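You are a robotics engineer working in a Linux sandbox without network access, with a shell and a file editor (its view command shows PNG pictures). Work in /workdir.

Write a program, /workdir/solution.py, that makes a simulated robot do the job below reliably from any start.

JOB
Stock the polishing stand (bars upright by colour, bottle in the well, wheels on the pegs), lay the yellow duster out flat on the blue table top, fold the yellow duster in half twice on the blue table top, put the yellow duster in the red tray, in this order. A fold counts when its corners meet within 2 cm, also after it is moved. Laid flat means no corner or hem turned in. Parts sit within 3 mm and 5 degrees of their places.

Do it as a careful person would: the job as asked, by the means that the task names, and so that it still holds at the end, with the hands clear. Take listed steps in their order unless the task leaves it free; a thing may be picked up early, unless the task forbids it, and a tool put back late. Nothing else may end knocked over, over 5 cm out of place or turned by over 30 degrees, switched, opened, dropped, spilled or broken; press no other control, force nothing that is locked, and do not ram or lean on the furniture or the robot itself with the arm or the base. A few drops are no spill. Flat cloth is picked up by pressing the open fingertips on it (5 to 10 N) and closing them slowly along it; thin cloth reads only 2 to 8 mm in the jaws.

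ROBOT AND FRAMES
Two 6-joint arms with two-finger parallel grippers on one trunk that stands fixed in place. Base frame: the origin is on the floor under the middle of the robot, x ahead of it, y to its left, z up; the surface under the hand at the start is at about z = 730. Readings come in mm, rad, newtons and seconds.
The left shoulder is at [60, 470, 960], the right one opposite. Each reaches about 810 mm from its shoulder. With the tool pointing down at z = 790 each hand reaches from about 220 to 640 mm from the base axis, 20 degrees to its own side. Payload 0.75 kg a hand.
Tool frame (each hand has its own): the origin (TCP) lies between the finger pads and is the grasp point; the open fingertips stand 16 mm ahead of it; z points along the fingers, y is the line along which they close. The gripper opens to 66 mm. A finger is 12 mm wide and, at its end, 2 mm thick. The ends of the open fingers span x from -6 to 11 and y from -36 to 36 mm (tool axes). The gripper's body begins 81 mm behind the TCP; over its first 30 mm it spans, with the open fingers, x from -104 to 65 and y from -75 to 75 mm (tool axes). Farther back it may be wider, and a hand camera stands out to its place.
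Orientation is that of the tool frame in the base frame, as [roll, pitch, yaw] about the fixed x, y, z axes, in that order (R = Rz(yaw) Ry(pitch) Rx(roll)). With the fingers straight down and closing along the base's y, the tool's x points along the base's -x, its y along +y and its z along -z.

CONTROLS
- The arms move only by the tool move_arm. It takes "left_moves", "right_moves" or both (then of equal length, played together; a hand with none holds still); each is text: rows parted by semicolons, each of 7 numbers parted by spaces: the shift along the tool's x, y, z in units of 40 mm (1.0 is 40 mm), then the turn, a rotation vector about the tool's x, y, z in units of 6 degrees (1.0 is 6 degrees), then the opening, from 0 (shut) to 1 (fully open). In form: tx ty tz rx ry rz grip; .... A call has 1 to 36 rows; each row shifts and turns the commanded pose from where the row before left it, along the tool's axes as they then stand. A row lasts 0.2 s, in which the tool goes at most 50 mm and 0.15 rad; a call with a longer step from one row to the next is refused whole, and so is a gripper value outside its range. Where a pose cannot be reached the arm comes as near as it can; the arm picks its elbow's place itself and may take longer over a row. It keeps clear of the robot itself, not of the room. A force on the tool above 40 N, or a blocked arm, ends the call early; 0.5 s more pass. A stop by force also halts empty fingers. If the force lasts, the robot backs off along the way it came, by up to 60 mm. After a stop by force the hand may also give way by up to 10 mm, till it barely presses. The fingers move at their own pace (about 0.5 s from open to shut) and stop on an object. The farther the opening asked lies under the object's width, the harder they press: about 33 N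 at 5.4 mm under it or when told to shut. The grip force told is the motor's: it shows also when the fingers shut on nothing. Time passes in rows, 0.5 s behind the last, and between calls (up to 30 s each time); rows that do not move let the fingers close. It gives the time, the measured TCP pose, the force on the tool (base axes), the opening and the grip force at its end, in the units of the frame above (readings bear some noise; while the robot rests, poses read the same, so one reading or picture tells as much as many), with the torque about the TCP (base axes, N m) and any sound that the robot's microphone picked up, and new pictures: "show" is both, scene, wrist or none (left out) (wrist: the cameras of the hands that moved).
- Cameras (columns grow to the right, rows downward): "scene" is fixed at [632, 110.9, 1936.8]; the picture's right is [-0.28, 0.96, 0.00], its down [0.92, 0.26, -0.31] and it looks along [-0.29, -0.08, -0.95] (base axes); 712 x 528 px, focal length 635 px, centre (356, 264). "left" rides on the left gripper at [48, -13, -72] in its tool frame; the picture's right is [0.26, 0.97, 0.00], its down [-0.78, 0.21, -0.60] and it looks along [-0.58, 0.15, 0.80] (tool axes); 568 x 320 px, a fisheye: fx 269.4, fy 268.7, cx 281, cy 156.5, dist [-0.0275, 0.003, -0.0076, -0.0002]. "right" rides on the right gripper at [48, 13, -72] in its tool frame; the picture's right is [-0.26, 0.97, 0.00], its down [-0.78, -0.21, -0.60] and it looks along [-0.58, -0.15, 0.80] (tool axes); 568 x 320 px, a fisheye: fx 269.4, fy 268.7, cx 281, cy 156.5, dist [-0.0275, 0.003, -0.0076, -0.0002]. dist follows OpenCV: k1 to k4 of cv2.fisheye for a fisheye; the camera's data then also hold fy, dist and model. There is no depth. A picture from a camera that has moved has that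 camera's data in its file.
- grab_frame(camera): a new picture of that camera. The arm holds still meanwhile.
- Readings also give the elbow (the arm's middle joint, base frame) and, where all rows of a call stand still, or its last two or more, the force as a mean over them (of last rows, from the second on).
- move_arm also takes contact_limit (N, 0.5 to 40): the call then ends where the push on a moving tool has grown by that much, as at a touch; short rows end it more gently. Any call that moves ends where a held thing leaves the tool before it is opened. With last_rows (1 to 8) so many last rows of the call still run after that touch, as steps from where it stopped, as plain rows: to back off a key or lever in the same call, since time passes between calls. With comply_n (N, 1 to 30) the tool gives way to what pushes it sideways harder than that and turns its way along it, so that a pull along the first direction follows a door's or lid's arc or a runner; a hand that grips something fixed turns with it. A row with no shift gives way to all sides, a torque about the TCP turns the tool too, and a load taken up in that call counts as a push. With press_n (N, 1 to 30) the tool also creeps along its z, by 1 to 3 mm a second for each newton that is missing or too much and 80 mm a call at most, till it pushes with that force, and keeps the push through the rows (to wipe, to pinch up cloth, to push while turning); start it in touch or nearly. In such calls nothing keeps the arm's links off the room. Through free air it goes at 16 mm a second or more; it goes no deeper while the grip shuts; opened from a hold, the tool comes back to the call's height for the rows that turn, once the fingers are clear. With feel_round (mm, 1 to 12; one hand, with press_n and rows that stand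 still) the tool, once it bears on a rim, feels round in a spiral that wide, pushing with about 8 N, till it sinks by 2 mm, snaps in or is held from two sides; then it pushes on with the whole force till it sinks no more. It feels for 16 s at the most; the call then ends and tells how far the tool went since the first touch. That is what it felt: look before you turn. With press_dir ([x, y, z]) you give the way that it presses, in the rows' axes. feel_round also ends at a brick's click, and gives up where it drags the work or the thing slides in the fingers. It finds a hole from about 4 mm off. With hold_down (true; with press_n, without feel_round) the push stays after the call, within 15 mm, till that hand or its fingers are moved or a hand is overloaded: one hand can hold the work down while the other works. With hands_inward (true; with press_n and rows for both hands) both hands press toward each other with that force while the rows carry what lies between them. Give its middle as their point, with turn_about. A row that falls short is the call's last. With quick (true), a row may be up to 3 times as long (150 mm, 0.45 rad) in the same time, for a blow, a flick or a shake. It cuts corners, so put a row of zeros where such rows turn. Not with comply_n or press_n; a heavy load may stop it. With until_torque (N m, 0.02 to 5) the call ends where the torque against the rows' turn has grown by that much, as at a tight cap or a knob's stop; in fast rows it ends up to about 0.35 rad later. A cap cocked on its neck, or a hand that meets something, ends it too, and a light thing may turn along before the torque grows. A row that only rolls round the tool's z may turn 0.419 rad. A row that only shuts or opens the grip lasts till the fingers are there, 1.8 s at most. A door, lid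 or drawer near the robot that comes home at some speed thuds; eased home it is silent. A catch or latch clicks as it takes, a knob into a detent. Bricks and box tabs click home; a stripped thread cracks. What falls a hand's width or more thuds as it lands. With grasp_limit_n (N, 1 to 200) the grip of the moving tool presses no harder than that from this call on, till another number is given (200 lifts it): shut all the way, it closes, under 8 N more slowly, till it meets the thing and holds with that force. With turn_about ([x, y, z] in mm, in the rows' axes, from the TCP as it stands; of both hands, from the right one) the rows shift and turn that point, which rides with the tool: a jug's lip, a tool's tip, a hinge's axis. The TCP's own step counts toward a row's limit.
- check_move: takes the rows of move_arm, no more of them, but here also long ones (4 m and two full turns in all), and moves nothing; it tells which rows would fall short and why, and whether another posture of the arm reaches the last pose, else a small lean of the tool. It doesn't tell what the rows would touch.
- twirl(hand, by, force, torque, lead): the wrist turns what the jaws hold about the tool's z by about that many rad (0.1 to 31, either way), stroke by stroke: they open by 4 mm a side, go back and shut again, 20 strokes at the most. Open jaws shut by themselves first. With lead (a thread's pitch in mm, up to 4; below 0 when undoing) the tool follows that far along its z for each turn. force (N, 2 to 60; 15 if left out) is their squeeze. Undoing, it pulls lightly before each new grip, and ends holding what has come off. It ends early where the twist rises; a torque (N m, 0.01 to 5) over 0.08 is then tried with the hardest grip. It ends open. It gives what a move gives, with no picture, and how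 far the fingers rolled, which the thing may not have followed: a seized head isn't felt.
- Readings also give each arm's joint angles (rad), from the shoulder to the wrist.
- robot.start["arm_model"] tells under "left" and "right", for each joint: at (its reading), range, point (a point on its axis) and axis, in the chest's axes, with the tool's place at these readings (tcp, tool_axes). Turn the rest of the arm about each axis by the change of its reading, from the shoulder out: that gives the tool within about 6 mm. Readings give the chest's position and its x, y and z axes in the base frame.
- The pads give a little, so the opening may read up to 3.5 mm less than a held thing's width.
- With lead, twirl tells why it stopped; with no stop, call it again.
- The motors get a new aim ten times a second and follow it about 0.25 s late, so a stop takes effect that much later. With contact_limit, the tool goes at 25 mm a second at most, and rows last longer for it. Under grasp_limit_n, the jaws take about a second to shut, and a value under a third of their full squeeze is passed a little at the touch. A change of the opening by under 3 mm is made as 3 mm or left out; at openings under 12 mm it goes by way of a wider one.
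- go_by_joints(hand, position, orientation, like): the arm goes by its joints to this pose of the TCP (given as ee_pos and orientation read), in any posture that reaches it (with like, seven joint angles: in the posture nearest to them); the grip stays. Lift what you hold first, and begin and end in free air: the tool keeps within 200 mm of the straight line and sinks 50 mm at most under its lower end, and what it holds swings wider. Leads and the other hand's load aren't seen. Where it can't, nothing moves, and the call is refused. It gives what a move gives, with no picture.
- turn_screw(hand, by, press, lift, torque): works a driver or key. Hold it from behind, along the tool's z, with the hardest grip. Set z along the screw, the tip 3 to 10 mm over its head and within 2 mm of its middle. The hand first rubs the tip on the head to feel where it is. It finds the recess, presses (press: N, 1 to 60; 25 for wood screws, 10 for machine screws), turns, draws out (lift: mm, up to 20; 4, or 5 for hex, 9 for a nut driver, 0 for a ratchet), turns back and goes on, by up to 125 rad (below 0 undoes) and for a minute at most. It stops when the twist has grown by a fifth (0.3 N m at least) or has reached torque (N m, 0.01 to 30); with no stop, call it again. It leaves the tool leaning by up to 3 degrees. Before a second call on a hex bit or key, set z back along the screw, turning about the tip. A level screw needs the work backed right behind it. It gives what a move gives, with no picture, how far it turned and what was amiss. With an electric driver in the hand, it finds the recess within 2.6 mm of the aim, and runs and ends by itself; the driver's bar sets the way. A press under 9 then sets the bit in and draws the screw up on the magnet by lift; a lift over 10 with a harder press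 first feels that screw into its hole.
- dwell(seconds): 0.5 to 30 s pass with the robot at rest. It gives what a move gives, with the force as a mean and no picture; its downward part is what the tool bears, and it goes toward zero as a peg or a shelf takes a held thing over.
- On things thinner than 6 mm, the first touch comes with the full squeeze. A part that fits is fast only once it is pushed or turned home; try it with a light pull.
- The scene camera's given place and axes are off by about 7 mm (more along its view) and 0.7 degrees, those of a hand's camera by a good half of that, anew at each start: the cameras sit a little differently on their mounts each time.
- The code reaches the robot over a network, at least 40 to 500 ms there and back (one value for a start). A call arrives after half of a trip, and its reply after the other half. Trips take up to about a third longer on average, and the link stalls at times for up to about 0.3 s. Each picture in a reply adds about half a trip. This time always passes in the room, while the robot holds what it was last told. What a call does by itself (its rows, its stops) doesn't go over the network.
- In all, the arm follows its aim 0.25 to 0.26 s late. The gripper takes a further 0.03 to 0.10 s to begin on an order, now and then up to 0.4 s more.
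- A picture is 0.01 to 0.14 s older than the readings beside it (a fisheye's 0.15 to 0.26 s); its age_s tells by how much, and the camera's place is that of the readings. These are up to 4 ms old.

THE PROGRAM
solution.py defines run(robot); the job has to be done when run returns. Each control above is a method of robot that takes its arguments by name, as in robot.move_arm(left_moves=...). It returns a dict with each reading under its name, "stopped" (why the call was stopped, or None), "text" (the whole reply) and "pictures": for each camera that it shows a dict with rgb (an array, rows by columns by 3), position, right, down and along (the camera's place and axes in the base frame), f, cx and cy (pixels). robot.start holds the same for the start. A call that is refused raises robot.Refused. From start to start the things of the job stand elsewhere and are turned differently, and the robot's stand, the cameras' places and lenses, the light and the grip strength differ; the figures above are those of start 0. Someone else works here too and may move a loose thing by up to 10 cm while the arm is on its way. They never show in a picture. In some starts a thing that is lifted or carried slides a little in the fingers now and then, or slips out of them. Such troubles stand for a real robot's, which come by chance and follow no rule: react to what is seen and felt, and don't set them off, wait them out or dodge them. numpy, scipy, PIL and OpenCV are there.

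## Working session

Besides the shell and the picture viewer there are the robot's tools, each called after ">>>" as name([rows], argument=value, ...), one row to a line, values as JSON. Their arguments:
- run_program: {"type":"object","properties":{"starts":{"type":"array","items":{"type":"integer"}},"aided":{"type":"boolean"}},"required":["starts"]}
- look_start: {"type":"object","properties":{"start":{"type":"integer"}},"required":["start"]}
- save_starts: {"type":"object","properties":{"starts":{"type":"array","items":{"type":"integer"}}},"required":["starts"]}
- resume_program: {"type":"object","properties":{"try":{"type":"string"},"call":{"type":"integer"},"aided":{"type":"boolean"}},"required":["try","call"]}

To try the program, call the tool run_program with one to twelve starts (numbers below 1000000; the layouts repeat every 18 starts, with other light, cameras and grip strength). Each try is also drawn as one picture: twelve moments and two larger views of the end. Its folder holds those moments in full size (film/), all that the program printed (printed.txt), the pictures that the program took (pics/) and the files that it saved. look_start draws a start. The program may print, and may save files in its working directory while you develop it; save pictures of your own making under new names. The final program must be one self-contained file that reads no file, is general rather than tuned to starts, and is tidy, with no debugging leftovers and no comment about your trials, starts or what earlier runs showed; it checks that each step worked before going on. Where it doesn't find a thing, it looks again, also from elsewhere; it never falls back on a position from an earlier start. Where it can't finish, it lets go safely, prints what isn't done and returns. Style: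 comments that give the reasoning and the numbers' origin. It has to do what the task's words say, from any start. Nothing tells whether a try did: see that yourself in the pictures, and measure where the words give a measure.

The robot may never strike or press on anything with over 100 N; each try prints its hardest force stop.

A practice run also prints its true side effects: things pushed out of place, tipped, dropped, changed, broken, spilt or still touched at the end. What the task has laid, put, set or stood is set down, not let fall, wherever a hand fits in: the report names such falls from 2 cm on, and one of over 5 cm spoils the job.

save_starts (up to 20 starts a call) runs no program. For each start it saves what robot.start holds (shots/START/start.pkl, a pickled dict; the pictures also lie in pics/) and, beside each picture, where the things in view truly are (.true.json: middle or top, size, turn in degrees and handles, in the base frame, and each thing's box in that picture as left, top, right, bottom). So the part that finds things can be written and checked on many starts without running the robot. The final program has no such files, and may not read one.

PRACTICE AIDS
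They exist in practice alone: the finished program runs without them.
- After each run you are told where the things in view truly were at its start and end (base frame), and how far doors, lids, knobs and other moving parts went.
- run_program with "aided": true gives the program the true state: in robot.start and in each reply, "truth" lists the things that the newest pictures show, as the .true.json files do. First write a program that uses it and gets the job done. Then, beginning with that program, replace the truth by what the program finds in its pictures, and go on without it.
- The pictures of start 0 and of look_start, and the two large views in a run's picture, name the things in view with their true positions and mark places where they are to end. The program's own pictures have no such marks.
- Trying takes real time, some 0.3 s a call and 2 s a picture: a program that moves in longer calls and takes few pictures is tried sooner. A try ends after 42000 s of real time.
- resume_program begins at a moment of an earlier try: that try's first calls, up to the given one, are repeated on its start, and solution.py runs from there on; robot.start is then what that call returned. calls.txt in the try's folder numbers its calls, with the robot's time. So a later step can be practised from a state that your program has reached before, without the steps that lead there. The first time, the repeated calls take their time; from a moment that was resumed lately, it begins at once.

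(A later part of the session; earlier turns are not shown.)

```bash
cd /workdir; cat dev/fq.sh; ls runs | tail -15; for d in runs/142_*; do echo "== $d"; grep -E "^= |PARAMS|pinched both|LOST|FLAT" $d/out.txt | cut -c1-170; done | head -250
```

```text
#!/bin/sh
# compact fold log of a run
cd /workdir; for d in runs/$1_start*; do echo "## ${d#*start}"; grep -E '\] (= |LOST (fold|into)|FLAT|Trace|SURVEY|held [0-9.]+( \[|$))' $d/out.txt | sed -E 's/ [0-9]+s [0-9]+w\]//; s/^\[//; s/, /,/g; s/fold_across/F1/; s/fold_along/F2/; s/into_tray/TR/; s/unpatted/un/; s/ fill 0?/ /; s/short /s/; s/(held [0-9.]+).*/\1/; s/\. +/ /g;s/\.\]/]/' | grep -v SURVEY | awk '/FLAT|held/{printf "%s ", $0; next}{print}'; done
139_start64
140_start64
141_start64
142_start72
142_start73
142_start74
142_start75
142_start76
142_start77
142_start78
142_start80
142_start82
142_start84
142_start89
142_start97
== runs/142_start72
[311 696s 1522w] FLAT
[311 696s 1522w] PARAMS 44 2 -3
[320 719s 1591w] pinched both 2.30 2.30
[353 806s 1819w] pinched both 4.60 4.30
[529 1322s 2964w] FLAT
[529 1322s 2964w] PARAMS 44 0 -3
[538 1350s 3051w] pinched both 2.60 2.60
[571 1442s 3306w] pinched both 3.60 5.60
== runs/142_start73
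[312 672s 981w] LOST TWIL! ['<lambda>', 'lay_back', 'take_hem', 'pinch_both', 'pinch', 'check_hold']
[337 761s 1200w] LOST TWIL!IL! ['<lambda>', 'lay_back', 'fling', 'carry_both', 'bear', 'check_hold']
[389 940s 1742w] LOST TWIL!IL!TTTW! ['<lambda>', 'lay_back', 'take_hem', 'pinch_both', 'pinch', 'check_hold']
[420 1043s 1955w] FLAT
[420 1043s 1955w] PARAMS 50 2 -3
[429 1073s 2025w] pinched both 2.90 3.40
[462 1164s 2232w] pinched both 3.60 10.90
[512 1334s 2597w] FLAT
[512 1334s 2597w] PARAMS 44 2 -3
[521 1363s 2676w] pinched both 3.10 7.00
[554 1462s 2915w] pinched both 3.40 3.90
[598 1608s 3348w] LOST TWW! ['<lambda>', 'lay_back', 'take_hem', 'pinch_both', 'pinch', 'check_hold']
== runs/142_start74
[245 504s 831w] LOST TTWTT! ['<lambda>', 'trail', 'lay_trail', 'carry', 'bear']
[398 1002s 2114w] FLAT
[398 1002s 2114w] PARAMS 44 2 -3
[407 1035s 2190w] pinched both 4.80 2.20
[440 1117s 2378w] pinched both 4.00 4.00
[604 1595s 3459w] FLAT
[604 1595s 3459w] PARAMS 50 2 2
[613 1624s 3523w] pinched both 4.00 1.80
[646 1706s 3698w] pinched both 3.20 9.00
== runs/142_start75
[428 1009s 2100w] FLAT
[428 1009s 2100w] PARAMS 50 0 2
[434 1022s 2115w] LOST fold_first ['fold_first']
[445 1052s 2173w] pinched both 2.60 2.70
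[553 1376s 2893w] LOST TRTTTRTWF! ['<lambda>', 'lay_forward', 'take_hem', 'pinch_both', 'pinch', 'check_hold']
[577 1442s 3059w] LOST TRTTTRTWF!IF! ['<lambda>', 'lay_forward', 'take_hem', 'pinch_both', 'pinch', 'check_hold']
== runs/142_start76
[407 754s 1103w] LOST TWIL! ['<lambda>', 'lay_back', 'take_hem', 'pinch_both', 'pinch', 'check_hold']
[503 1056s 1848w] LOST TWIL!ILIOIWIL! ['<lambda>', 'lay_back', 'fling', 'carry_both', 'bear', 'check_hold']
[653 1535s 2911w] LOST TWIL!ILIOIWIL!RTTTTTTTWLIL! ['<lambda>', 'lay_back', 'take_hem', 'pinch_both', 'pinch', 'check_hold']
[701 1671s 3214w] LOST TWIL!ILIOIWIL!RTTTTTTTWLIL!ILIO! ['<lambda>', 'lay_forward', 'take_hem', 'pinch_both', 'pinch', 'check_hold']
== runs/142_start77
[216 409s 625w] LOST TW! ['<lambda>', 'lay_back', 'fling', 'carry_both', 'bear']
[276 594s 1206w] FLAT
[276 594s 1206w] PARAMS 44 2 -3
[285 620s 1280w] pinched both 4.80 3.70
[318 703s 1530w] pinched both 5.10 4.40
== runs/142_start78
[270 610s 1134w] LOST TWFIWIL! ['<lambda>', 'lay_back', 'fling', 'carry_both', 'bear']
[469 1256s 2646w] LOST TWFIWIL!TRTTTTTTTTTTTWTWL! ['<lambda>', 'lay_back', 'take_hem', 'pinch_both', 'pinch', 'check_hold']
[571 1586s 3471w] FLAT
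[571 1586s 3471w] PARAMS 50 0 2
[580 1614s 3535w] pinched both 3.90 2.20
== runs/142_start80
[310 772s 915w] LOST TW! ['<lambda>', 'lay_back', 'take_hem', 'pinch_both', 'pinch', 'check_hold']
[364 970s 1536w] LOST TW!WLTW! ['<lambda>', 'lay_back', 'take_hem', 'pinch_both', 'pinch', 'check_hold']
[373 994s 1570w] LOST TW!WLTW!W! ['<lambda>', 'lay_back', 'take_hem', 'pinch_both', 'pinch', 'check_hold']
[399 1083s 1755w] LOST TW!WLTW!W!TW! ['<lambda>', 'lay_back', 'fling', 'carry_both', 'bear']
[459 1299s 2247w] FLAT
[459 1299s 2247w] PARAMS 50 0 2
[468 1332s 2328w] pinched both 2.20 0.00
[468 1332s 2328w] LOST fold_first ['fold_first', 'pinch_both', 'check_hold']
[484 1390s 2463w] pinched both 4.10 1.40
[485 1396s 2480w] LOST fold_first ['fold_first', 'lay_double', 'carry_both', 'bear', 'check_hold']
== runs/142_start82
[327 681s 1280w] LOST TTTTTTTT! ['<lambda>', 'trail', 'lay_trail', 'carry', 'bear']
[338 693s 1290w] LOST TTTTTTTT!T! ['<lambda>', 'trail', 'pinch', 'check_hold']
[345 700s 1297w] LOST TTTTTTTT!T!T! ['<lambda>', 'trail', 'pinch', 'check_hold']
[352 708s 1304w] LOST TTTTTTTT!T!T!T! ['<lambda>', 'trail', 'pinch', 'check_hold']
[359 715s 1311w] LOST TTTTTTTT!T!T!T!T! ['<lambda>', 'trail', 'pinch', 'check_hold']
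[366 723s 1318w] LOST TTTTTTTT!T!T!T!T!T! ['<lambda>', 'trail', 'pinch', 'check_hold']
[373 730s 1325w] LOST TTTTTTTT!T!T!T!T!T!T! ['<lambda>', 'trail', 'pinch', 'check_hold']
[380 738s 1332w] LOST TTTTTTTT!T!T!T!T!T!T!T! ['<lambda>', 'trail', 'pinch', 'check_hold']
[387 745s 1339w] LOST TTTTTTTT!T!T!T!T!T!T!T!T! ['<lambda>', 'trail', 'pinch', 'check_hold']
[394 752s 1345w] LOST TTTTTTTT!T!T!T!T!T!T!T!T!T! ['<lambda>', 'trail', 'pinch', 'check_hold']
[401 760s 1352w] LOST TTTTTTTT!T!T!T!T!T!T!T!T!T!T! ['<lambda>', 'trail', 'pinch', 'check_hold']
[408 767s 1359w] LOST TTTTTTTT!T!T!T!T!T!T!T!T!T!T!T! ['<lambda>', 'trail', 'pinch', 'check_hold']
[415 775s 1366w] LOST TTTTTTTT!T!T!T!T!T!T!T!T!T!T!T!T! ['<lambda>', 'trail', 'pinch', 'check_hold']
[422 781s 1372w] LOST TTTTTTTT!T!T!T!T!T!T!T!T!T!T!T!T!T! ['<lambda>', 'trail', 'pinch', 'check_hold']
[429 788s 1379w] LOST TTTTTTTT!T!T!T!T!T!T!T!T!T!T!T!T!T!T! ['<lambda>', 'trail', 'pinch', 'check_hold']
[436 795s 1386w] LOST TTTTTTTT!T!T!T!T!T!T!T!T!T!T!T!T!T!T!T! ['<lambda>', 'trail', 'pinch', 'check_hold']
[443 802s 1392w] LOST TTTTTTTT!T!T!T!T!T!T!T!T!T!T!T!T!T!T!T!T! ['<lambda>', 'trail', 'pinch', 'check_hold']
[450 809s 1399w] LOST TTTTTTTT!T!T!T!T!T!T!T!T!T!T!T!T!T!T!T!T!T! ['<lambda>', 'trail', 'pinch', 'check_hold']
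== runs/142_start84
[234 480s 917w] LOST TTTTW! ['<lambda>', 'lay_back', 'take_hem', 'pinch_both', 'pinch', 'check_hold']
[251 533s 1104w] LOST TTTTW!W! ['<lambda>', 'lay_back', 'take_hem', 'pinch_both', 'pinch', 'check_hold']
[478 1276s 2859w] FLAT
[478 1276s 2859w] PARAMS 50 0 -3
[487 1304s 2934w] pinched both 2.90 4.20
[520 1384s 3152w] pinched both 3.40 3.90
== runs/142_start89
[283 684s 1101w] LOST TTTWF! ['<lambda>', 'lay_forward', 'take_hem', 'pinch_both', 'pinch', 'check_hold']
[333 860s 1527w] FLAT
[333 860s 1527w] PARAMS 50 2 -3
[339 875s 1552w] LOST fold_first ['fold_first']
[359 929s 1637w] FLAT
[359 929s 1637w] PARAMS 50 2 2
[368 956s 1695w] pinched both 2.30 2.00
[401 1052s 1884w] pinched both 4.10 9.00
[470 1290s 2404w] LOST TRTWF! ['<lambda>', 'lay_forward', 'fling', 'carry_both', 'bear', 'check_hold']
== runs/142_start97
[310 780s 1263w] FLAT
[310 780s 1263w] PARAMS 50 0 -3
[319 809s 1363w] pinched both 4.30 2.30
[352 909s 1687w] pinched both 5.90 4.00
[445 1192s 2384w] FLAT
[445 1192s 2384w] PARAMS 50 0 -3
[454 1218s 2435w] pinched both 2.30 2.30
[487 1312s 2642w] pinched both 2.60 4.30
[619 1746s 3716w] FLAT
[619 1746s 3716w] PARAMS 50 2 -3
[628 1790s 3833w] pinched both 2.30 2.60
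[661 1884s 4055w] pinched both 5.00 3.30
```

```bash
cd /workdir; wc -l src/*; cat src/80_fold.py; cat src/90_job.py; cat dev/main_g.py
```

```text
   103 src/00_head.py
   218 src/10_arm.py
   219 src/20_vision.py
   306 src/30_world.py
   218 src/40_parts.py
    78 src/45_room.py
   365 src/50_stock.py
   232 src/55_cloth.py
   256 src/60_hands.py
   330 src/70_duster.py
   174 src/80_fold.py
    35 src/90_job.py
  2534 total
# ---------------------------------------------------------------- folding, and the tray

HALF = SIDE / 2
SPINE_SPAN = 46.0                       # a pinch this wide bends the duster sharply where the first fold is to be
SPINE_X = PLATFORM_X + 140
SCOOP = 19.0                            # a finger that goes deeper under the packet pushes its layers along


def gliding(arm, stations, speed):
    """A path from where a hand stands through stations. Each has a point for the fingertips and, in degrees,
    the heading, the lean, and how far the fingers trail behind as the hand goes to its left."""
    heading, pitch, back = Rotation.from_matrix(arm.pose.R @ DOWN).as_euler("ZXY", degrees=True)
    rows = paced([(*tips(arm), heading, -back, -pitch), *((*point, *angles) for point, *angles in stations)], speed)
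    return [tips_at(row[:3], *row[3:] * (DEG, DEG, -DEG)) for row in rows[1:]]


def upper_finger(pose):
    """The direction from the lower finger to the upper one."""
    return pose.R[:, 1] * np.sign(pose.R[2, 1])


K = dict(span=48, inset=10, insetF=15, la=34, lb=6, tension=0, sweep=60, comb=30, combz=12, low=24, off=0, eh=75, spy=False, speed=20, t1=4)  # dbg


class Folder(Spreader):

    def lay_double(self, apart, span, end, leans=None):
        """Lift the duster by the middle line that both hands hold, so that the halves hang down evenly and no
        corner is bent in the jaws. Then draw it back onto the table, with the hems trailing."""
        here, hang = (tips(self.left) + tips(self.right)) / 2, HALF - span / 2 + 3
        # The hems touch down at once and are swept 60 mm along the table, so that they can't turn under.
        # Then the hands come down on the arc on which a chain that drags on the table is just taut.
        lay = [(hang + K["sweep"] - 12, hang + 2), (hang, 0.86 * hang), (0.72 * hang, 0.72 * hang), (0.45 * hang, 0.56 * hang),
               (0.2 * hang, 0.34 * hang), (3, max(22, K["low"])), (0, K["low"])]
        self.carry_both([at(here, 0.3 * hang), at(here, 0.6 * hang), at(here, hang + 25), at(end + (hang + K["sweep"]) * X, hang + 25)], apart, 15, leans=leans)
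        if K["spy"]: peek(self, "hung")  # dbg
        self.carry_both([at(end + step * X, height) for step, height in lay], apart, K["speed"], leans=leans)
        if K["spy"]: peek(self, "down")  # dbg

    def fold_first(self, cloth):
        """The first fold, along the middle line that runs from hand to hand."""
        _, ahead, _ = cloth.frame()
        corners = cloth.quad()
        right, left = (corners[np.argsort(side * corners @ left_of(ahead))[:2]].mean(0) for side in (1, -1))
        across = unit(left - right)
        centre, width = cloth.chord((left + right) / 2, across, 24)
        pair = self.best_pair(*(self.pinch_options(arm, centre + side * (width / 2 - 8) * across, across, (0,), SPINE_SPAN)
                                for arm, side in zip(self.arms, (1, -1))))
        if not pair:
            self.slide(cloth, -angle_of(ahead), self.bed - (5, 8))
            raise Lost
        # A little tension, and the slack that the duster lay with, keep the fold straight between the hands.
        apart = self.pinch_both(*pair[1:], SPINE_SPAN, together=True) + K["t1"] + np.clip(0.7 * (SIDE - width), 0, 6)
        self.lay_double(apart, SPINE_SPAN, np.array([SPINE_X, self.bed[1]]))
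        self.let_go(*self.arms)

    def swivel(self, cloth):
        """Turn the strip till it points away from the robot, with its fold at the left: only so do both hands reach
        its middle. A fingertip draws each end along, for twisted at its middle it would buckle."""
        middle, ahead, size = cloth.frame()
        yaw = angle_of(left_of(ahead) if size[0] < size[1] else ahead)
        goal, paths = np.array([min(412.0, self.farthest - 178), min(137.0, np.mean(self.lane) + 40)]), {}
        for arm, side, roll in ((self.right, -1, -65 * DEG), (self.left, 1, 120 * DEG)):
            spots = [at(middle + part ** 2 * (goal - middle) + side * (99 - 3 * side + 3 * part) * rot_z(yaw - part * yaw)[:2, 0], LAYER)
                     for part in [0, *eased(max(abs(yaw) / 0.1, norm(goal - middle) / 8))]]
            paths[arm] = max(([tips_at(spot, bearing(arm, spot), lean * DEG, roll=roll) for spot in spots]
                              for lean in range(14 - 7 * side, 41, 5)), key=lambda path: min(0.08, *map(arm.room, path)))
            note("swivel", min(arm.room(pose) for pose in paths[arm]), min(self.obstacles().clearance(pose(hand_points(0))) for pose in paths[arm]))
            self.touch(arm, paths[arm][0], 0, 3)
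        note("gaps", min(hands_gaps([a], [b]).min() for a, b in zip(paths[self.left], paths[self.right])), min(forearm_gap(self.left, a, b) for a, b in zip(paths[self.left], paths[self.right])))
        # The soft arms keep up the push if their aims stay as deep under the table top as they are now.
        self.play({arm: [pose.moved(arm.pose.p + arm.slack - path[0].p) for pose in path[1:]] for arm, path in paths.items()}, pressing=True)
        note("swivelled", [(tips(arm) - (0, 0, 730), arm.force) for arm in self.arms])
        self.play({arm: line(arm.pose, arm.pose.raised(30), 15) for arm in self.arms})
        self.let_go(*self.arms)

    def fold_second(self, cloth):
        """The second fold, made like the first."""
        middle, ahead, size = cloth.frame()
        across, heading = left_of(ahead), angle_of(ahead) + np.pi / 2
        centre, width = cloth.chord(middle, across, 24)
        # Where the layers differ in width, the right hand has to get the narrower one too.
        insets = (K["inset"], K["insetF"] + max(0.0, 2 * (width - HALF - 2)))
        left, right = (cloth.chord(centre + side * (width / 2 - 25) * across, ahead)[0] + side * (25 - inset) * across + K["off"] * ahead
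                       for side, inset in zip((1, -1), insets))
        leans = np.array([K["lb"], K["la"]]) * DEG
        held = self.pinch_both(tips_at(at(left, 0), heading, -leans[0]), tips_at(at(right, 0), heading, leans[1]), K["span"], together=True)
        note("apart", norm(left - right), held)
        if K["spy"]: peek(self, "held")  # dbg
        self.lay_double(norm(left - right) + K["tension"], K["span"], np.array([SPINE_X, middle[1]]), leans)
        # The far fingers stay while the jaws open, and then stroke down what stood in them.
        widths, poses = np.array([13.0, 35.0, 56.0]), {arm: arm.pose for arm in self.arms}
        self.play({arm: [pose.moved((-width / 2, 0, 0)) for width in widths] for arm, pose in poses.items()}, {arm: widths for arm in poses})
        self.play({arm: through([arm.pose, *(arm.pose.moved((-step, 0, TABLE_Z + height - tips(arm)[2]))
                                             for step, height in ((K["comb"], K["combz"]), (K["comb"], 70)))], 10) for arm in self.arms})

    def scoop(self, cloth):
        """Take the packet by the middle of its second fold, which bulges so that a slanting finger slides under it."""
        arm, (middle, ahead, size) = self.left, cloth.frame()
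        out, widths = np.r_[left_of(ahead), 0], closing(40, 7)
        # Any lower, the fingertip would stick on the table.
        shut = tips_at(at(middle, 4.5) + (size[1] / 2 - SCOOP) * out, angle_of(ahead), -8 * DEG, -38 * DEG)
        gaping = shut.moved(20 * upper_finger(shut))
        before = gaping.moved((SCOOP + 10) * out)
        note("scoop", arm.room(before), arm.room(shut), self.obstacles().clearance(before(hand_points(40))))
        self.fly(arm, before.raised(60), opening=40)
        self.go(arm, before.raised(4), speed=15)
        self.settle({arm: before})
        self.go(arm, gaping, speed=6)
        self.play({arm: [shut.moved(max(width, 6) / 2 * upper_finger(shut)) for width in widths]}, {arm: widths})
        note("held", arm.width)
        self.check_hold(arm)

    def face_tray(self, cloth):
        """Turn the packet till its second fold faces the tray."""
        self.slide(cloth, -93 * DEG - angle_of(cloth.frame()[1]), np.array([min(self.tray.p[0], 420), self.lane[0] + 105]), 3 * LAYER)

    def even_out(self, cloth):
        """Draw the packet along the table by that fold. This pulls the slack out of its lowest layer."""
        self.scoop(cloth)
        arm, heading = self.left, angle_of(cloth.frame()[1]) / DEG
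        start = tips(arm)[:2]
        way = np.array([start[0], self.lane[1] - 70 - SCOOP]) - start
        self.bear({arm: gliding(arm, [(at(start + part * way, height), heading, -8, 42)
                                      for part, height in ((0.1, 40), (0.35, K["eh"]), (0.6, 0.75 * K["eh"]), (0.9, 25), (1, 12))], 12)})
        self.slip_off(arm)

    def slip_off(self, arm):
        """Let go of a scooped fold: the lower finger stays while the jaws open, and is then drawn out from under it."""
        upper, widths = upper_finger(arm.pose), np.array([13.0, 24.0])
        self.play({arm: [arm.pose.moved(upper * width / 2) for width in widths]}, {arm: widths})
        self.go(arm, arm.pose.moved((0, 30, 8)), arm.pose.moved((0, 44, 40)), speed=12)
        self.go(arm, hovering(arm.pose, FLIGHT), speed=20)

    def into_tray(self, cloth):
        """Draw the packet over the rim into the tray. Hung up, its layers would shift on each other."""
        self.scoop(cloth)
        arm, way, heading = self.left, self.tray.R[:2, 1], self.tray.yaw / DEG
        end = self.tray.p[:2] + (HALF / 2 - SCOOP + 10) * way
        stations = [(at(tips(arm)[:2] + 12 * way, 40), angle_of(cloth.frame()[1]) / DEG, -8, 38)]
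        stations += [(at(end - step * way, height), heading, -8, trail)
                     for step, height, trail in ((170, 70, 30), (70, 70, 28), (15, 36, 28), (0, 15, 25))]
        self.bear({arm: gliding(arm, stations, 14)})
        self.let_go(arm)

    def in_tray(self, cloth):
        return np.abs(self.tray.inv()(np.c_[cloth.outline, np.zeros(len(cloth.outline))])[:, :2]).max() < TRAY_HALF

    def fold_and_stow(self, cloth):
        """Take the flat duster through both folds and into the tray. False if it has to be spread anew."""
        # Each step with the height at which the outline then lies, and the test that it has to pass.
        steps = [(self.fold_first, 2 * LAYER, lambda cloth: cloth.folded(SIDE)),
                 (self.swivel, 2 * LAYER, lambda cloth: cloth.folded(SIDE) and cloth.frame()[2][0] > 200 and cloth.frame()[1][0] > np.cos(10 * DEG)),
                 (self.fold_second, 3 * LAYER, lambda cloth: cloth.folded(HALF)),
                 (self.face_tray, 3 * LAYER, lambda cloth: cloth.folded(HALF)),
                 (self.even_out, 3 * LAYER, lambda cloth: cloth.folded(HALF)),
                 (self.into_tray, 3 * LAYER + TRAY_FLOOR, lambda cloth: cloth.folded(HALF) and self.in_tray(cloth))]
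        as_before = lambda cloth: cloth.flat(BLUNT + 4)
        for step, height, worked in steps:
            for _ in range(4):
                try:
                    step(cloth)
                except Lost:
                    note("LOST", step.__name__, [l.split(", in ")[1] for l in traceback.format_exc().split("\n") if ", in " in l][1:])
                    pass
                self.release()
                cloth = self.duster(height)
                report(self, step.__name__, cloth, worked(cloth))  # dbg
                if worked(cloth) or not as_before(cloth):
                    break
            if not worked(cloth):
                return False
            as_before = worked
        return True
# ---------------------------------------------------------------- the job

def see_to_stand(world):
    """Stock the stand. Returns what isn't done."""
    try:
        world.stock()
    except Failed as reason:
        world.park()
        return [str(reason)]
    return []


def see_to_duster(world):
    """Spread, fold and stow the duster, anew if a fold comes out untidy. Returns what isn't done."""
    try:
        while not world.fold_and_stow(world.spread()):
            pass
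    except (Failed, Lost):
        return ["the duster is not folded twice and in the tray"]
    return []


def run(robot):
    world = Folder(robot)
    try:
        world.calibrate()
        if not any(world.find_tray(world.look()) for _ in range(3)):
            raise Failed("the tray was not found")
        see_to_stand(world)
        # The duster has been swung about beside the stand, so that is checked once more in the end.
        undone = see_to_duster(world) + see_to_stand(world)
    except (Failed, robot.Refused) as reason:
        undone = ["the job: %s" % reason]
    for words in undone:
        print("Not done:", words)
import resource
PEEK = True
LIMIT = 62 * 60
_next = Spreader.next_move
def _limited(self, cloth, done):
    if time.time() - _STATE['w0'] > LIMIT: raise Failed('time')
    return _next(self, cloth, done)
Spreader.next_move = _limited
_stow = Folder.fold_and_stow
def _random(self, cloth):
    rng = np.random.default_rng()
    K.update(span=int(rng.choice([44, 50])), off=int(rng.choice([0, 2])), low=26, tension=int(rng.choice([-3, 2])), spy=True)
    note('PARAMS', K['span'], K['off'], K['tension'])
    return _stow(self, cloth)
Folder.fold_and_stow = _random
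def run(robot):
    path = resumed(robot)
    w = restore(Folder, robot, path) if path else Folder(Spy(robot))
    try:
        if not path:
            w.calibrate(); w.find_tray(w.look()); note('STOCKED', see_to_stand(w)); checkpoint(w)
        note('bed', w.bed, 'RSS', resource.getrusage(0).ru_maxrss // 1024)
        w.moves_left = 200
        while time.time() - _STATE['w0'] < LIMIT - 12 * 60:
            note('DUSTER', see_to_duster(w))
        note('STAND', see_to_stand(w), 'RSS', resource.getrusage(0).ru_maxrss // 1024)
    except Exception:
        note(traceback.format_exc())
```

```bash
cd /workdir; cat > dev/fq.sh <<'E'
#!/bin/sh
# compact fold log of a run
cd /workdir; for d in runs/$1_start*; do echo "## ${d#*start}"; grep -E '\] (= |LOST (fold|into|swivel|face|even)|PARAMS|Trace|pinched both)' $d/out.txt | sed -E 's/ [0-9]+s [0-9]+w\]//; s/^\[//; s/, /,/g; s/fold_first/F1/; s/fold_second/F2/; s/into_tray/TR/; s/swivel/SW/; s/face_tray/FT/; s/even_out/EO/; s/ fill 0?/ /; s/short /s/; s/pinched both/pb/; s/\. +/ /g;s/\.\]/]/' | awk '/PARAMS|pb/{printf "%s ", $0; next}{print}'; done
E
dev/fq.sh 142; sed -n '/^def report/,/^def /p' dev/debug.py dev/exp.py dev/folds.py
```

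```text
## 72
311 PARAMS 44 2 -3 320 pb 2.30 2.30 329 = F1 [[73,149,14],[71,-144,18],[57,-148,4],[55,143,14]] top 18 GAP [(20,15),(19,19)] [150 296] s8 .994 1 True
344 = SW [[151,-71,11],[-143,-68,17],[-148,-54,3],[146,-52,12]] top 17 GAP [(21,15),(19,19)] [296 149] s7 .996 4 True
353 pb 4.60 4.30 363 = F2 [[74,-73,1],[49,-55,1],[79,-59,1],[66,-45,9]] top 27 GAP [31 30] [153 150] s10 .995 -3 True
371 = FT [[-74,-70,1],[-55,-46,1],[-60,-76,1],[-46,-64,10]] top 27 GAP [31 31] [151 151] s11 .993 0 True
382 = EO [[-74,-68,1],[-55,-49,1],[-59,-78,1],[-46,-66,11]] top 26 GAP [30 29] [152 154] s15 .988 0 True
393 = TR [[-81,-64,5],[-72,-67,5],[-65,-76,6],[-52,-63,15]] top 27 GAP [31 29] [153 152] s17 .985 0 True
529 PARAMS 44 0 -3 538 pb 2.60 2.60 547 = F1 [[78,136,16],[43,-146,16],[76,-142,2],[55,146,16]] top 17 GAP [(36,33),(25,25)] [147 297] s12 .994 2 True
562 = SW [[138,-76,15],[-145,-42,16],[-141,-75,2],[147,-52,15]] top 17 GAP [(36,34),(25,25)] [298 147] s15 .993 4 True
571 pb 3.60 5.60 581 = F2 [[59,-83,15],[59,-33,1],[75,-65,1],[57,-54,12]] top 24 GAP [52 50] [149 151] s15 1.004 -1 True
589 = FT [[-79,-57,16],[-29,-57,1],[-61,-75,1],[-51,-56,12]] top 23 GAP [52 50] [150 148] s14 1.013 -2 True
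600 = EO [[-83,-54,15],[-32,-58,1],[-64,-75,1],[-54,-54,11]] top 24 GAP [53 51] [153 149] s19 1.000 -2 False
## 73
420 PARAMS 50 2 -3 429 pb 2.90 3.40 438 = F1 [[62,146,1],[63,-150,6],[69,-153,10],[71,138,1]] top 15 GAP [(8,7),(12,12)] [147 297] s6 1.000 -1 True
453 = SW [[148,-68,1],[-147,-70,6],[-150,-75,10],[141,-77,1]] top 14 GAP [(7,6),(11,11)] [295 144] s8 1.000 2 True
462 pb 3.60 10.90 472 = F2 [[83,-51,2],[26,-24,1],[-4,-64,1],[35,-64,1]] top 28 GAP [89 89] [158 159] s37 .945 10 False
512 PARAMS 44 2 -3 521 pb 3.10 7.00 530 = F1 [[72,134,10],[53,-155,15],[66,-152,10],[55,128,1]] top 21 GAP [(14,14),(20,18)] [146 297] s10 .998 1 True
545 = SW [[136,-77,10],[-153,-61,14],[-149,-74,10],[131,-60,1]] top 22 GAP [(14,14),(20,18)] [299 146] s10 .990 3 True
554 pb 3.40 3.90 564 = F2 [[63,-76,10],[56,-55,1],[69,-61,1],[66,-42,1]] top 27 GAP [35 34] [158 146] s23 .989 -6 False
## 74
398 PARAMS 44 2 -3 407 pb 4.80 2.20 416 = F1 [[60,149,1],[68,144,4],[72,-145,1],[37,-115,1]] top 17 GAP [(10,9),(47,47)] [147 296] s7 .991 0 True
431 = SW [[150,-59,1],[143,-69,5],[-144,-71,1],[-116,-35,1]] top 17 GAP [(12,12),(45,45)] [298 146] s8 .994 6 True
440 pb 4.00 4.00 450 = F2 [[76,-65,6],[65,-75,9],[59,-67,4],[56,-42,6]] top 23 GAP [34 34] [151 150] s12 .995 -3 True
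458 = FT [[-65,-76,6],[-75,-63,9],[-67,-59,3],[-42,-56,5]] top 23 GAP [34 34] [150 151] s10 .995 -2 True
471 = EO [[-67,-76,9],[-76,-62,11],[-69,-64,5],[-43,-60,6]] top 23 GAP [33 33] [149 150] s12 .999 -5 True
483 = TR [[-69,-76,12],[-76,-65,13],[-72,-68,9],[-45,-63,10]] top 28 GAP [31 31] [148 151] s12 .997 -4 True
604 PARAMS 50 2 2 613 pb 4.00 1.80 622 = F1 [[68,-150,14],[61,-127,1],[63,150,8],[57,125,16]] top 18 GAP [(27,24),(27,26)] [146 296] s8 .991 0 True
637 = SW [[-149,-67,11],[-126,-61,1],[151,-62,8],[126,-57,16]] top 17 GAP [(26,24),(26,25)] [297 146] s7 .991 6 True
646 pb 3.20 9.00 656 = F2 [[39,-59,1],[33,-11,1],[46,-52,14],[59,-68,13]] top 45 GAP [63 62] [141 157] s24 .985 1 False
## 75
428 PARAMS 50 0 2 434 LOST F1 ['fold_first']
436 = F1 [[-142,141,10],[146,140,1],[145,-150,6],[-138,-136,15]] top 15 GAP [] [286 292] s6 .993 1 False
445 pb 2.60 2.70 454 = F1 [[71,150,4],[77,134,9],[57,-158,11],[76,-133,1]] top 15 GAP [(18,17),(33,32)] [147 302] s16 .994 1 False
## 76
## 77
276 PARAMS 44 2 -3 285 pb 4.80 3.70 294 = F1 [[72,147,4],[59,-147,20],[56,-153,8],[62,140,2]] top 20 GAP [(14,7),(12,12)] [145 297] s6 .995 0 True
309 = SW [[148,-77,4],[-146,-63,19],[-151,-61,6],[141,-67,2]] top 19 GAP [(14,6),(12,12)] [295 146] s7 .992 4 True
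318 pb 5.10 4.40 328 = F2 [[70,-78,9],[61,-70,1],[76,-71,1],[75,-65,4]] top 20 GAP [16 16] [151 148] s7 .999 -2 True
336 = FT [[-79,-73,7],[-69,-65,1],[-68,-81,1],[-62,-81,5]] top 22 GAP [19 19] [149 152] s10 .998 1 True
349 = EO [[-98,-30,1],[-67,-65,1],[-66,-81,1],[-60,-82,8]] top 25 GAP [64 64] [157 156] s51 1.005 4 False
## 78
571 PARAMS 50 0 2 580 pb 3.90 2.20 589 = F1 [[44,-153,11],[63,137,1],[55,158,6],[43,-126,10]] top 16 GAP [(22,22),(27,27)] [144 303] s7 .981 2 False
## 80
459 PARAMS 50 0 2 468 pb 2.20 0.00 468 LOST F1 ['fold_first','pinch_both','check_hold']
475 = F1 [[150,144,5],[145,-144,1],[-143,-139,8],[-127,144,2]] top 12 GAP [] [291 289] s11 .989 3 False
484 pb 4.10 1.40 485 LOST F1 ['fold_first','lay_double','carry_both','bear','check_hold']
494 = F1 [[-69,69,4],[66,-130,15],[-108,-128,5],[6,29,18]] top 31 GAP [(87,85)] [218 268] s38 .707 -41 False
## 82
## 84
478 PARAMS 50 0 -3 487 pb 2.90 4.20 496 = F1 [[67,-150,6],[60,-142,7],[75,147,1],[71,140,1]] top 20 GAP [(11,11),(8,8)] [144 296] s3 .986 1 True
511 = SW [[-144,-64,6],[-136,-56,7],[155,-71,2],[148,-67,1]] top 20 GAP [(11,11),(8,8)] [298 143] s5 .987 4 True
520 pb 3.40 3.90 530 = F2 [[78,-58,1],[46,-66,18],[79,-68,11],[83,-58,3]] top 33 GAP [41 38] [151 145] s5 1.001 -6 True
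538 = FT [[-56,-72,1],[-63,-41,19],[-66,-73,10],[-57,-77,4]] top 32 GAP [40 37] [145 153] s5 1.003 -2 True
550 = EO [[-56,-73,1],[-62,-42,20],[-66,-71,13],[-57,-77,6]] top 33 GAP [38 35] [145 150] s3 .999 1 True
562 = TR [[-58,-75,6],[-64,-66,13],[-66,-72,20],[-59,-75,12]] top 30 GAP [16 11] [147 149] s4 .999 0 True
## 89
333 PARAMS 50 2 -3 339 LOST F1 ['fold_first']
341 = F1 [[-147,152,2],[123,140,18],[144,-141,3],[-139,-132,1]] top 18 GAP [] [287 286] s10 .991 0 False
359 PARAMS 50 2 2 368 pb 2.30 2.00 377 = F1 [[58,152,2],[57,143,20],[68,-145,6],[59,-143,1]] top 20 GAP [(20,9),(10,9)] [148 297] s9 .990 2 True
392 = SW [[147,-58,2],[138,-56,20],[-149,-66,6],[-146,-57,1]] top 20 GAP [(20,9),(10,9)] [297 143] s10 .998 4 True
401 pb 4.10 9.00 411 = F2 [[111,30,5],[53,-81,20],[54,-84,1],[14,42,1]] top 29 GAP [(19,3),(97,97)] [171 188] s92 .899 2 False
## 97
310 PARAMS 50 0 -3 319 pb 4.30 2.30 328 = F1 [[74,147,13],[68,-144,17],[65,-147,1],[61,146,9]] top 17 GAP [(17,5),(14,13)] [149 297] s7 .994 2 True
343 = SW [[149,-74,10],[-143,-68,16],[-146,-64,1],[148,-61,7]] top 16 GAP [(16,5),(13,13)] [296 149] s5 .994 4 True
352 pb 5.90 4.00 362 = F2 [[71,-76,10],[61,-71,1],[80,-57,1],[81,-60,7]] top 27 GAP [24 24] [155 150] s12 .994 -1 True
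370 = FT [[-77,-68,10],[-72,-59,1],[-59,-77,1],[-61,-79,6]] top 27 GAP [23 22] [152 155] s13 .990 -1 True
381 = EO [[-77,-68,10],[-71,-64,1],[-57,-80,1],[-59,-81,9]] top 27 GAP [25 24] [154 155] s17 .987 -3 True
391 = TR [[-82,-61,14],[-70,-65,5],[-63,-75,6],[-64,-76,13]] top 29 GAP [25 24] [155 153] s17 .988 3 True
445 PARAMS 50 0 -3 454 pb 2.30 2.30 463 = F1 [[65,143,10],[70,141,12],[68,-149,12],[55,-146,14]] top 17 GAP [(6,5),(14,14)] [147 295] s6 .998 2 True
478 = SW [[144,-64,10],[142,-69,13],[-148,-67,12],[-145,-53,14]] top 17 GAP [(6,5),(14,14)] [294 148] s9 .997 4 True
487 pb 2.60 4.30 497 = F2 [[74,-63,13],[59,-73,25],[44,-58,1],[52,-50,1]] top 30 GAP [34 30] [149 147] s13 .984 0 True
505 = FT [[-64,-72,20],[-71,-55,28],[-57,-43,1],[-48,-54,1]] top 29 GAP [36 29] [149 148] s22 .988 -5 False
619 PARAMS 50 2 -3 628 pb 2.30 2.60 637 = F1 [[59,-152,1],[68,140,1],[69,145,1],[52,-135,4]] top 18 GAP [(5,5),(19,19)] [148 297] s9 .988 2 True
652 = SW [[-151,-59,2],[142,-67,1],[147,-68,1],[-135,-51,4]] top 18 GAP [(5,5),(18,17)] [296 149] s8 .989 4 True
661 pb 5.00 3.30 671 = F2 [[87,-47,1],[53,-73,1],[56,-81,9],[52,-44,7]] top 25 GAP [47 46] [148 157] s36 .984 -3 False
def report(w, tag, cloth, ok=None):
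    t = true(w, 'yellow duster'); m, ahead, size = cloth.frame()
    words = [np.round(size), 'short %d' % cloth.shortfalls().max(), 'fill %.3f' % (cloth.area / size.prod()), round(angle_of(ahead) / DEG), ok]
    if t:
        t = t[0]; c = np.array(t['own_corners']) - (0, 0, 730)
        local = np.c_[(c[:, :2] - m) @ np.array([ahead, left_of(ahead)]).T, c[:, 2]]
        gaps = [(round(norm(c[i] - c[j])), round(norm((c[i] - c[j])[:2]))) for i in range(4) for j in range(i) if norm(c[i] - c[j]) < 120]
        words = [np.round(local).astype(int).tolist(), 'top', round(t['top_z'] - 730), 'GAP', gaps if len(gaps) < 3 else np.max(gaps, 0)] + words
    note('=', tag, *words); checkpoint(w)
    if ok and PEEK and tag == 'even_out':
        a = w.right; corner = m - size[0] / 2 * ahead - size[1] / 2 * left_of(ahead); ns = []; cols = w.obstacles()
        for back, z in ((45, 14), (5, 26)):
            way = rot_z(55 * DEG)[:2, 0]; pose = tips_at(at(corner - back * way, z), 55 * DEG, 36 * DEG)
            if a.room(pose) > 0.02 and cols.clearance(pose(hand_points(66))) > 8:
                w.fly(a, pose.raised(40), opening=66); w.go(a, pose); ns.append(w.look(a).number); w.go(a, pose.raised(100))
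        note('SURVEY', tag, ns); w.park()
PEEK = False
def queued():
```

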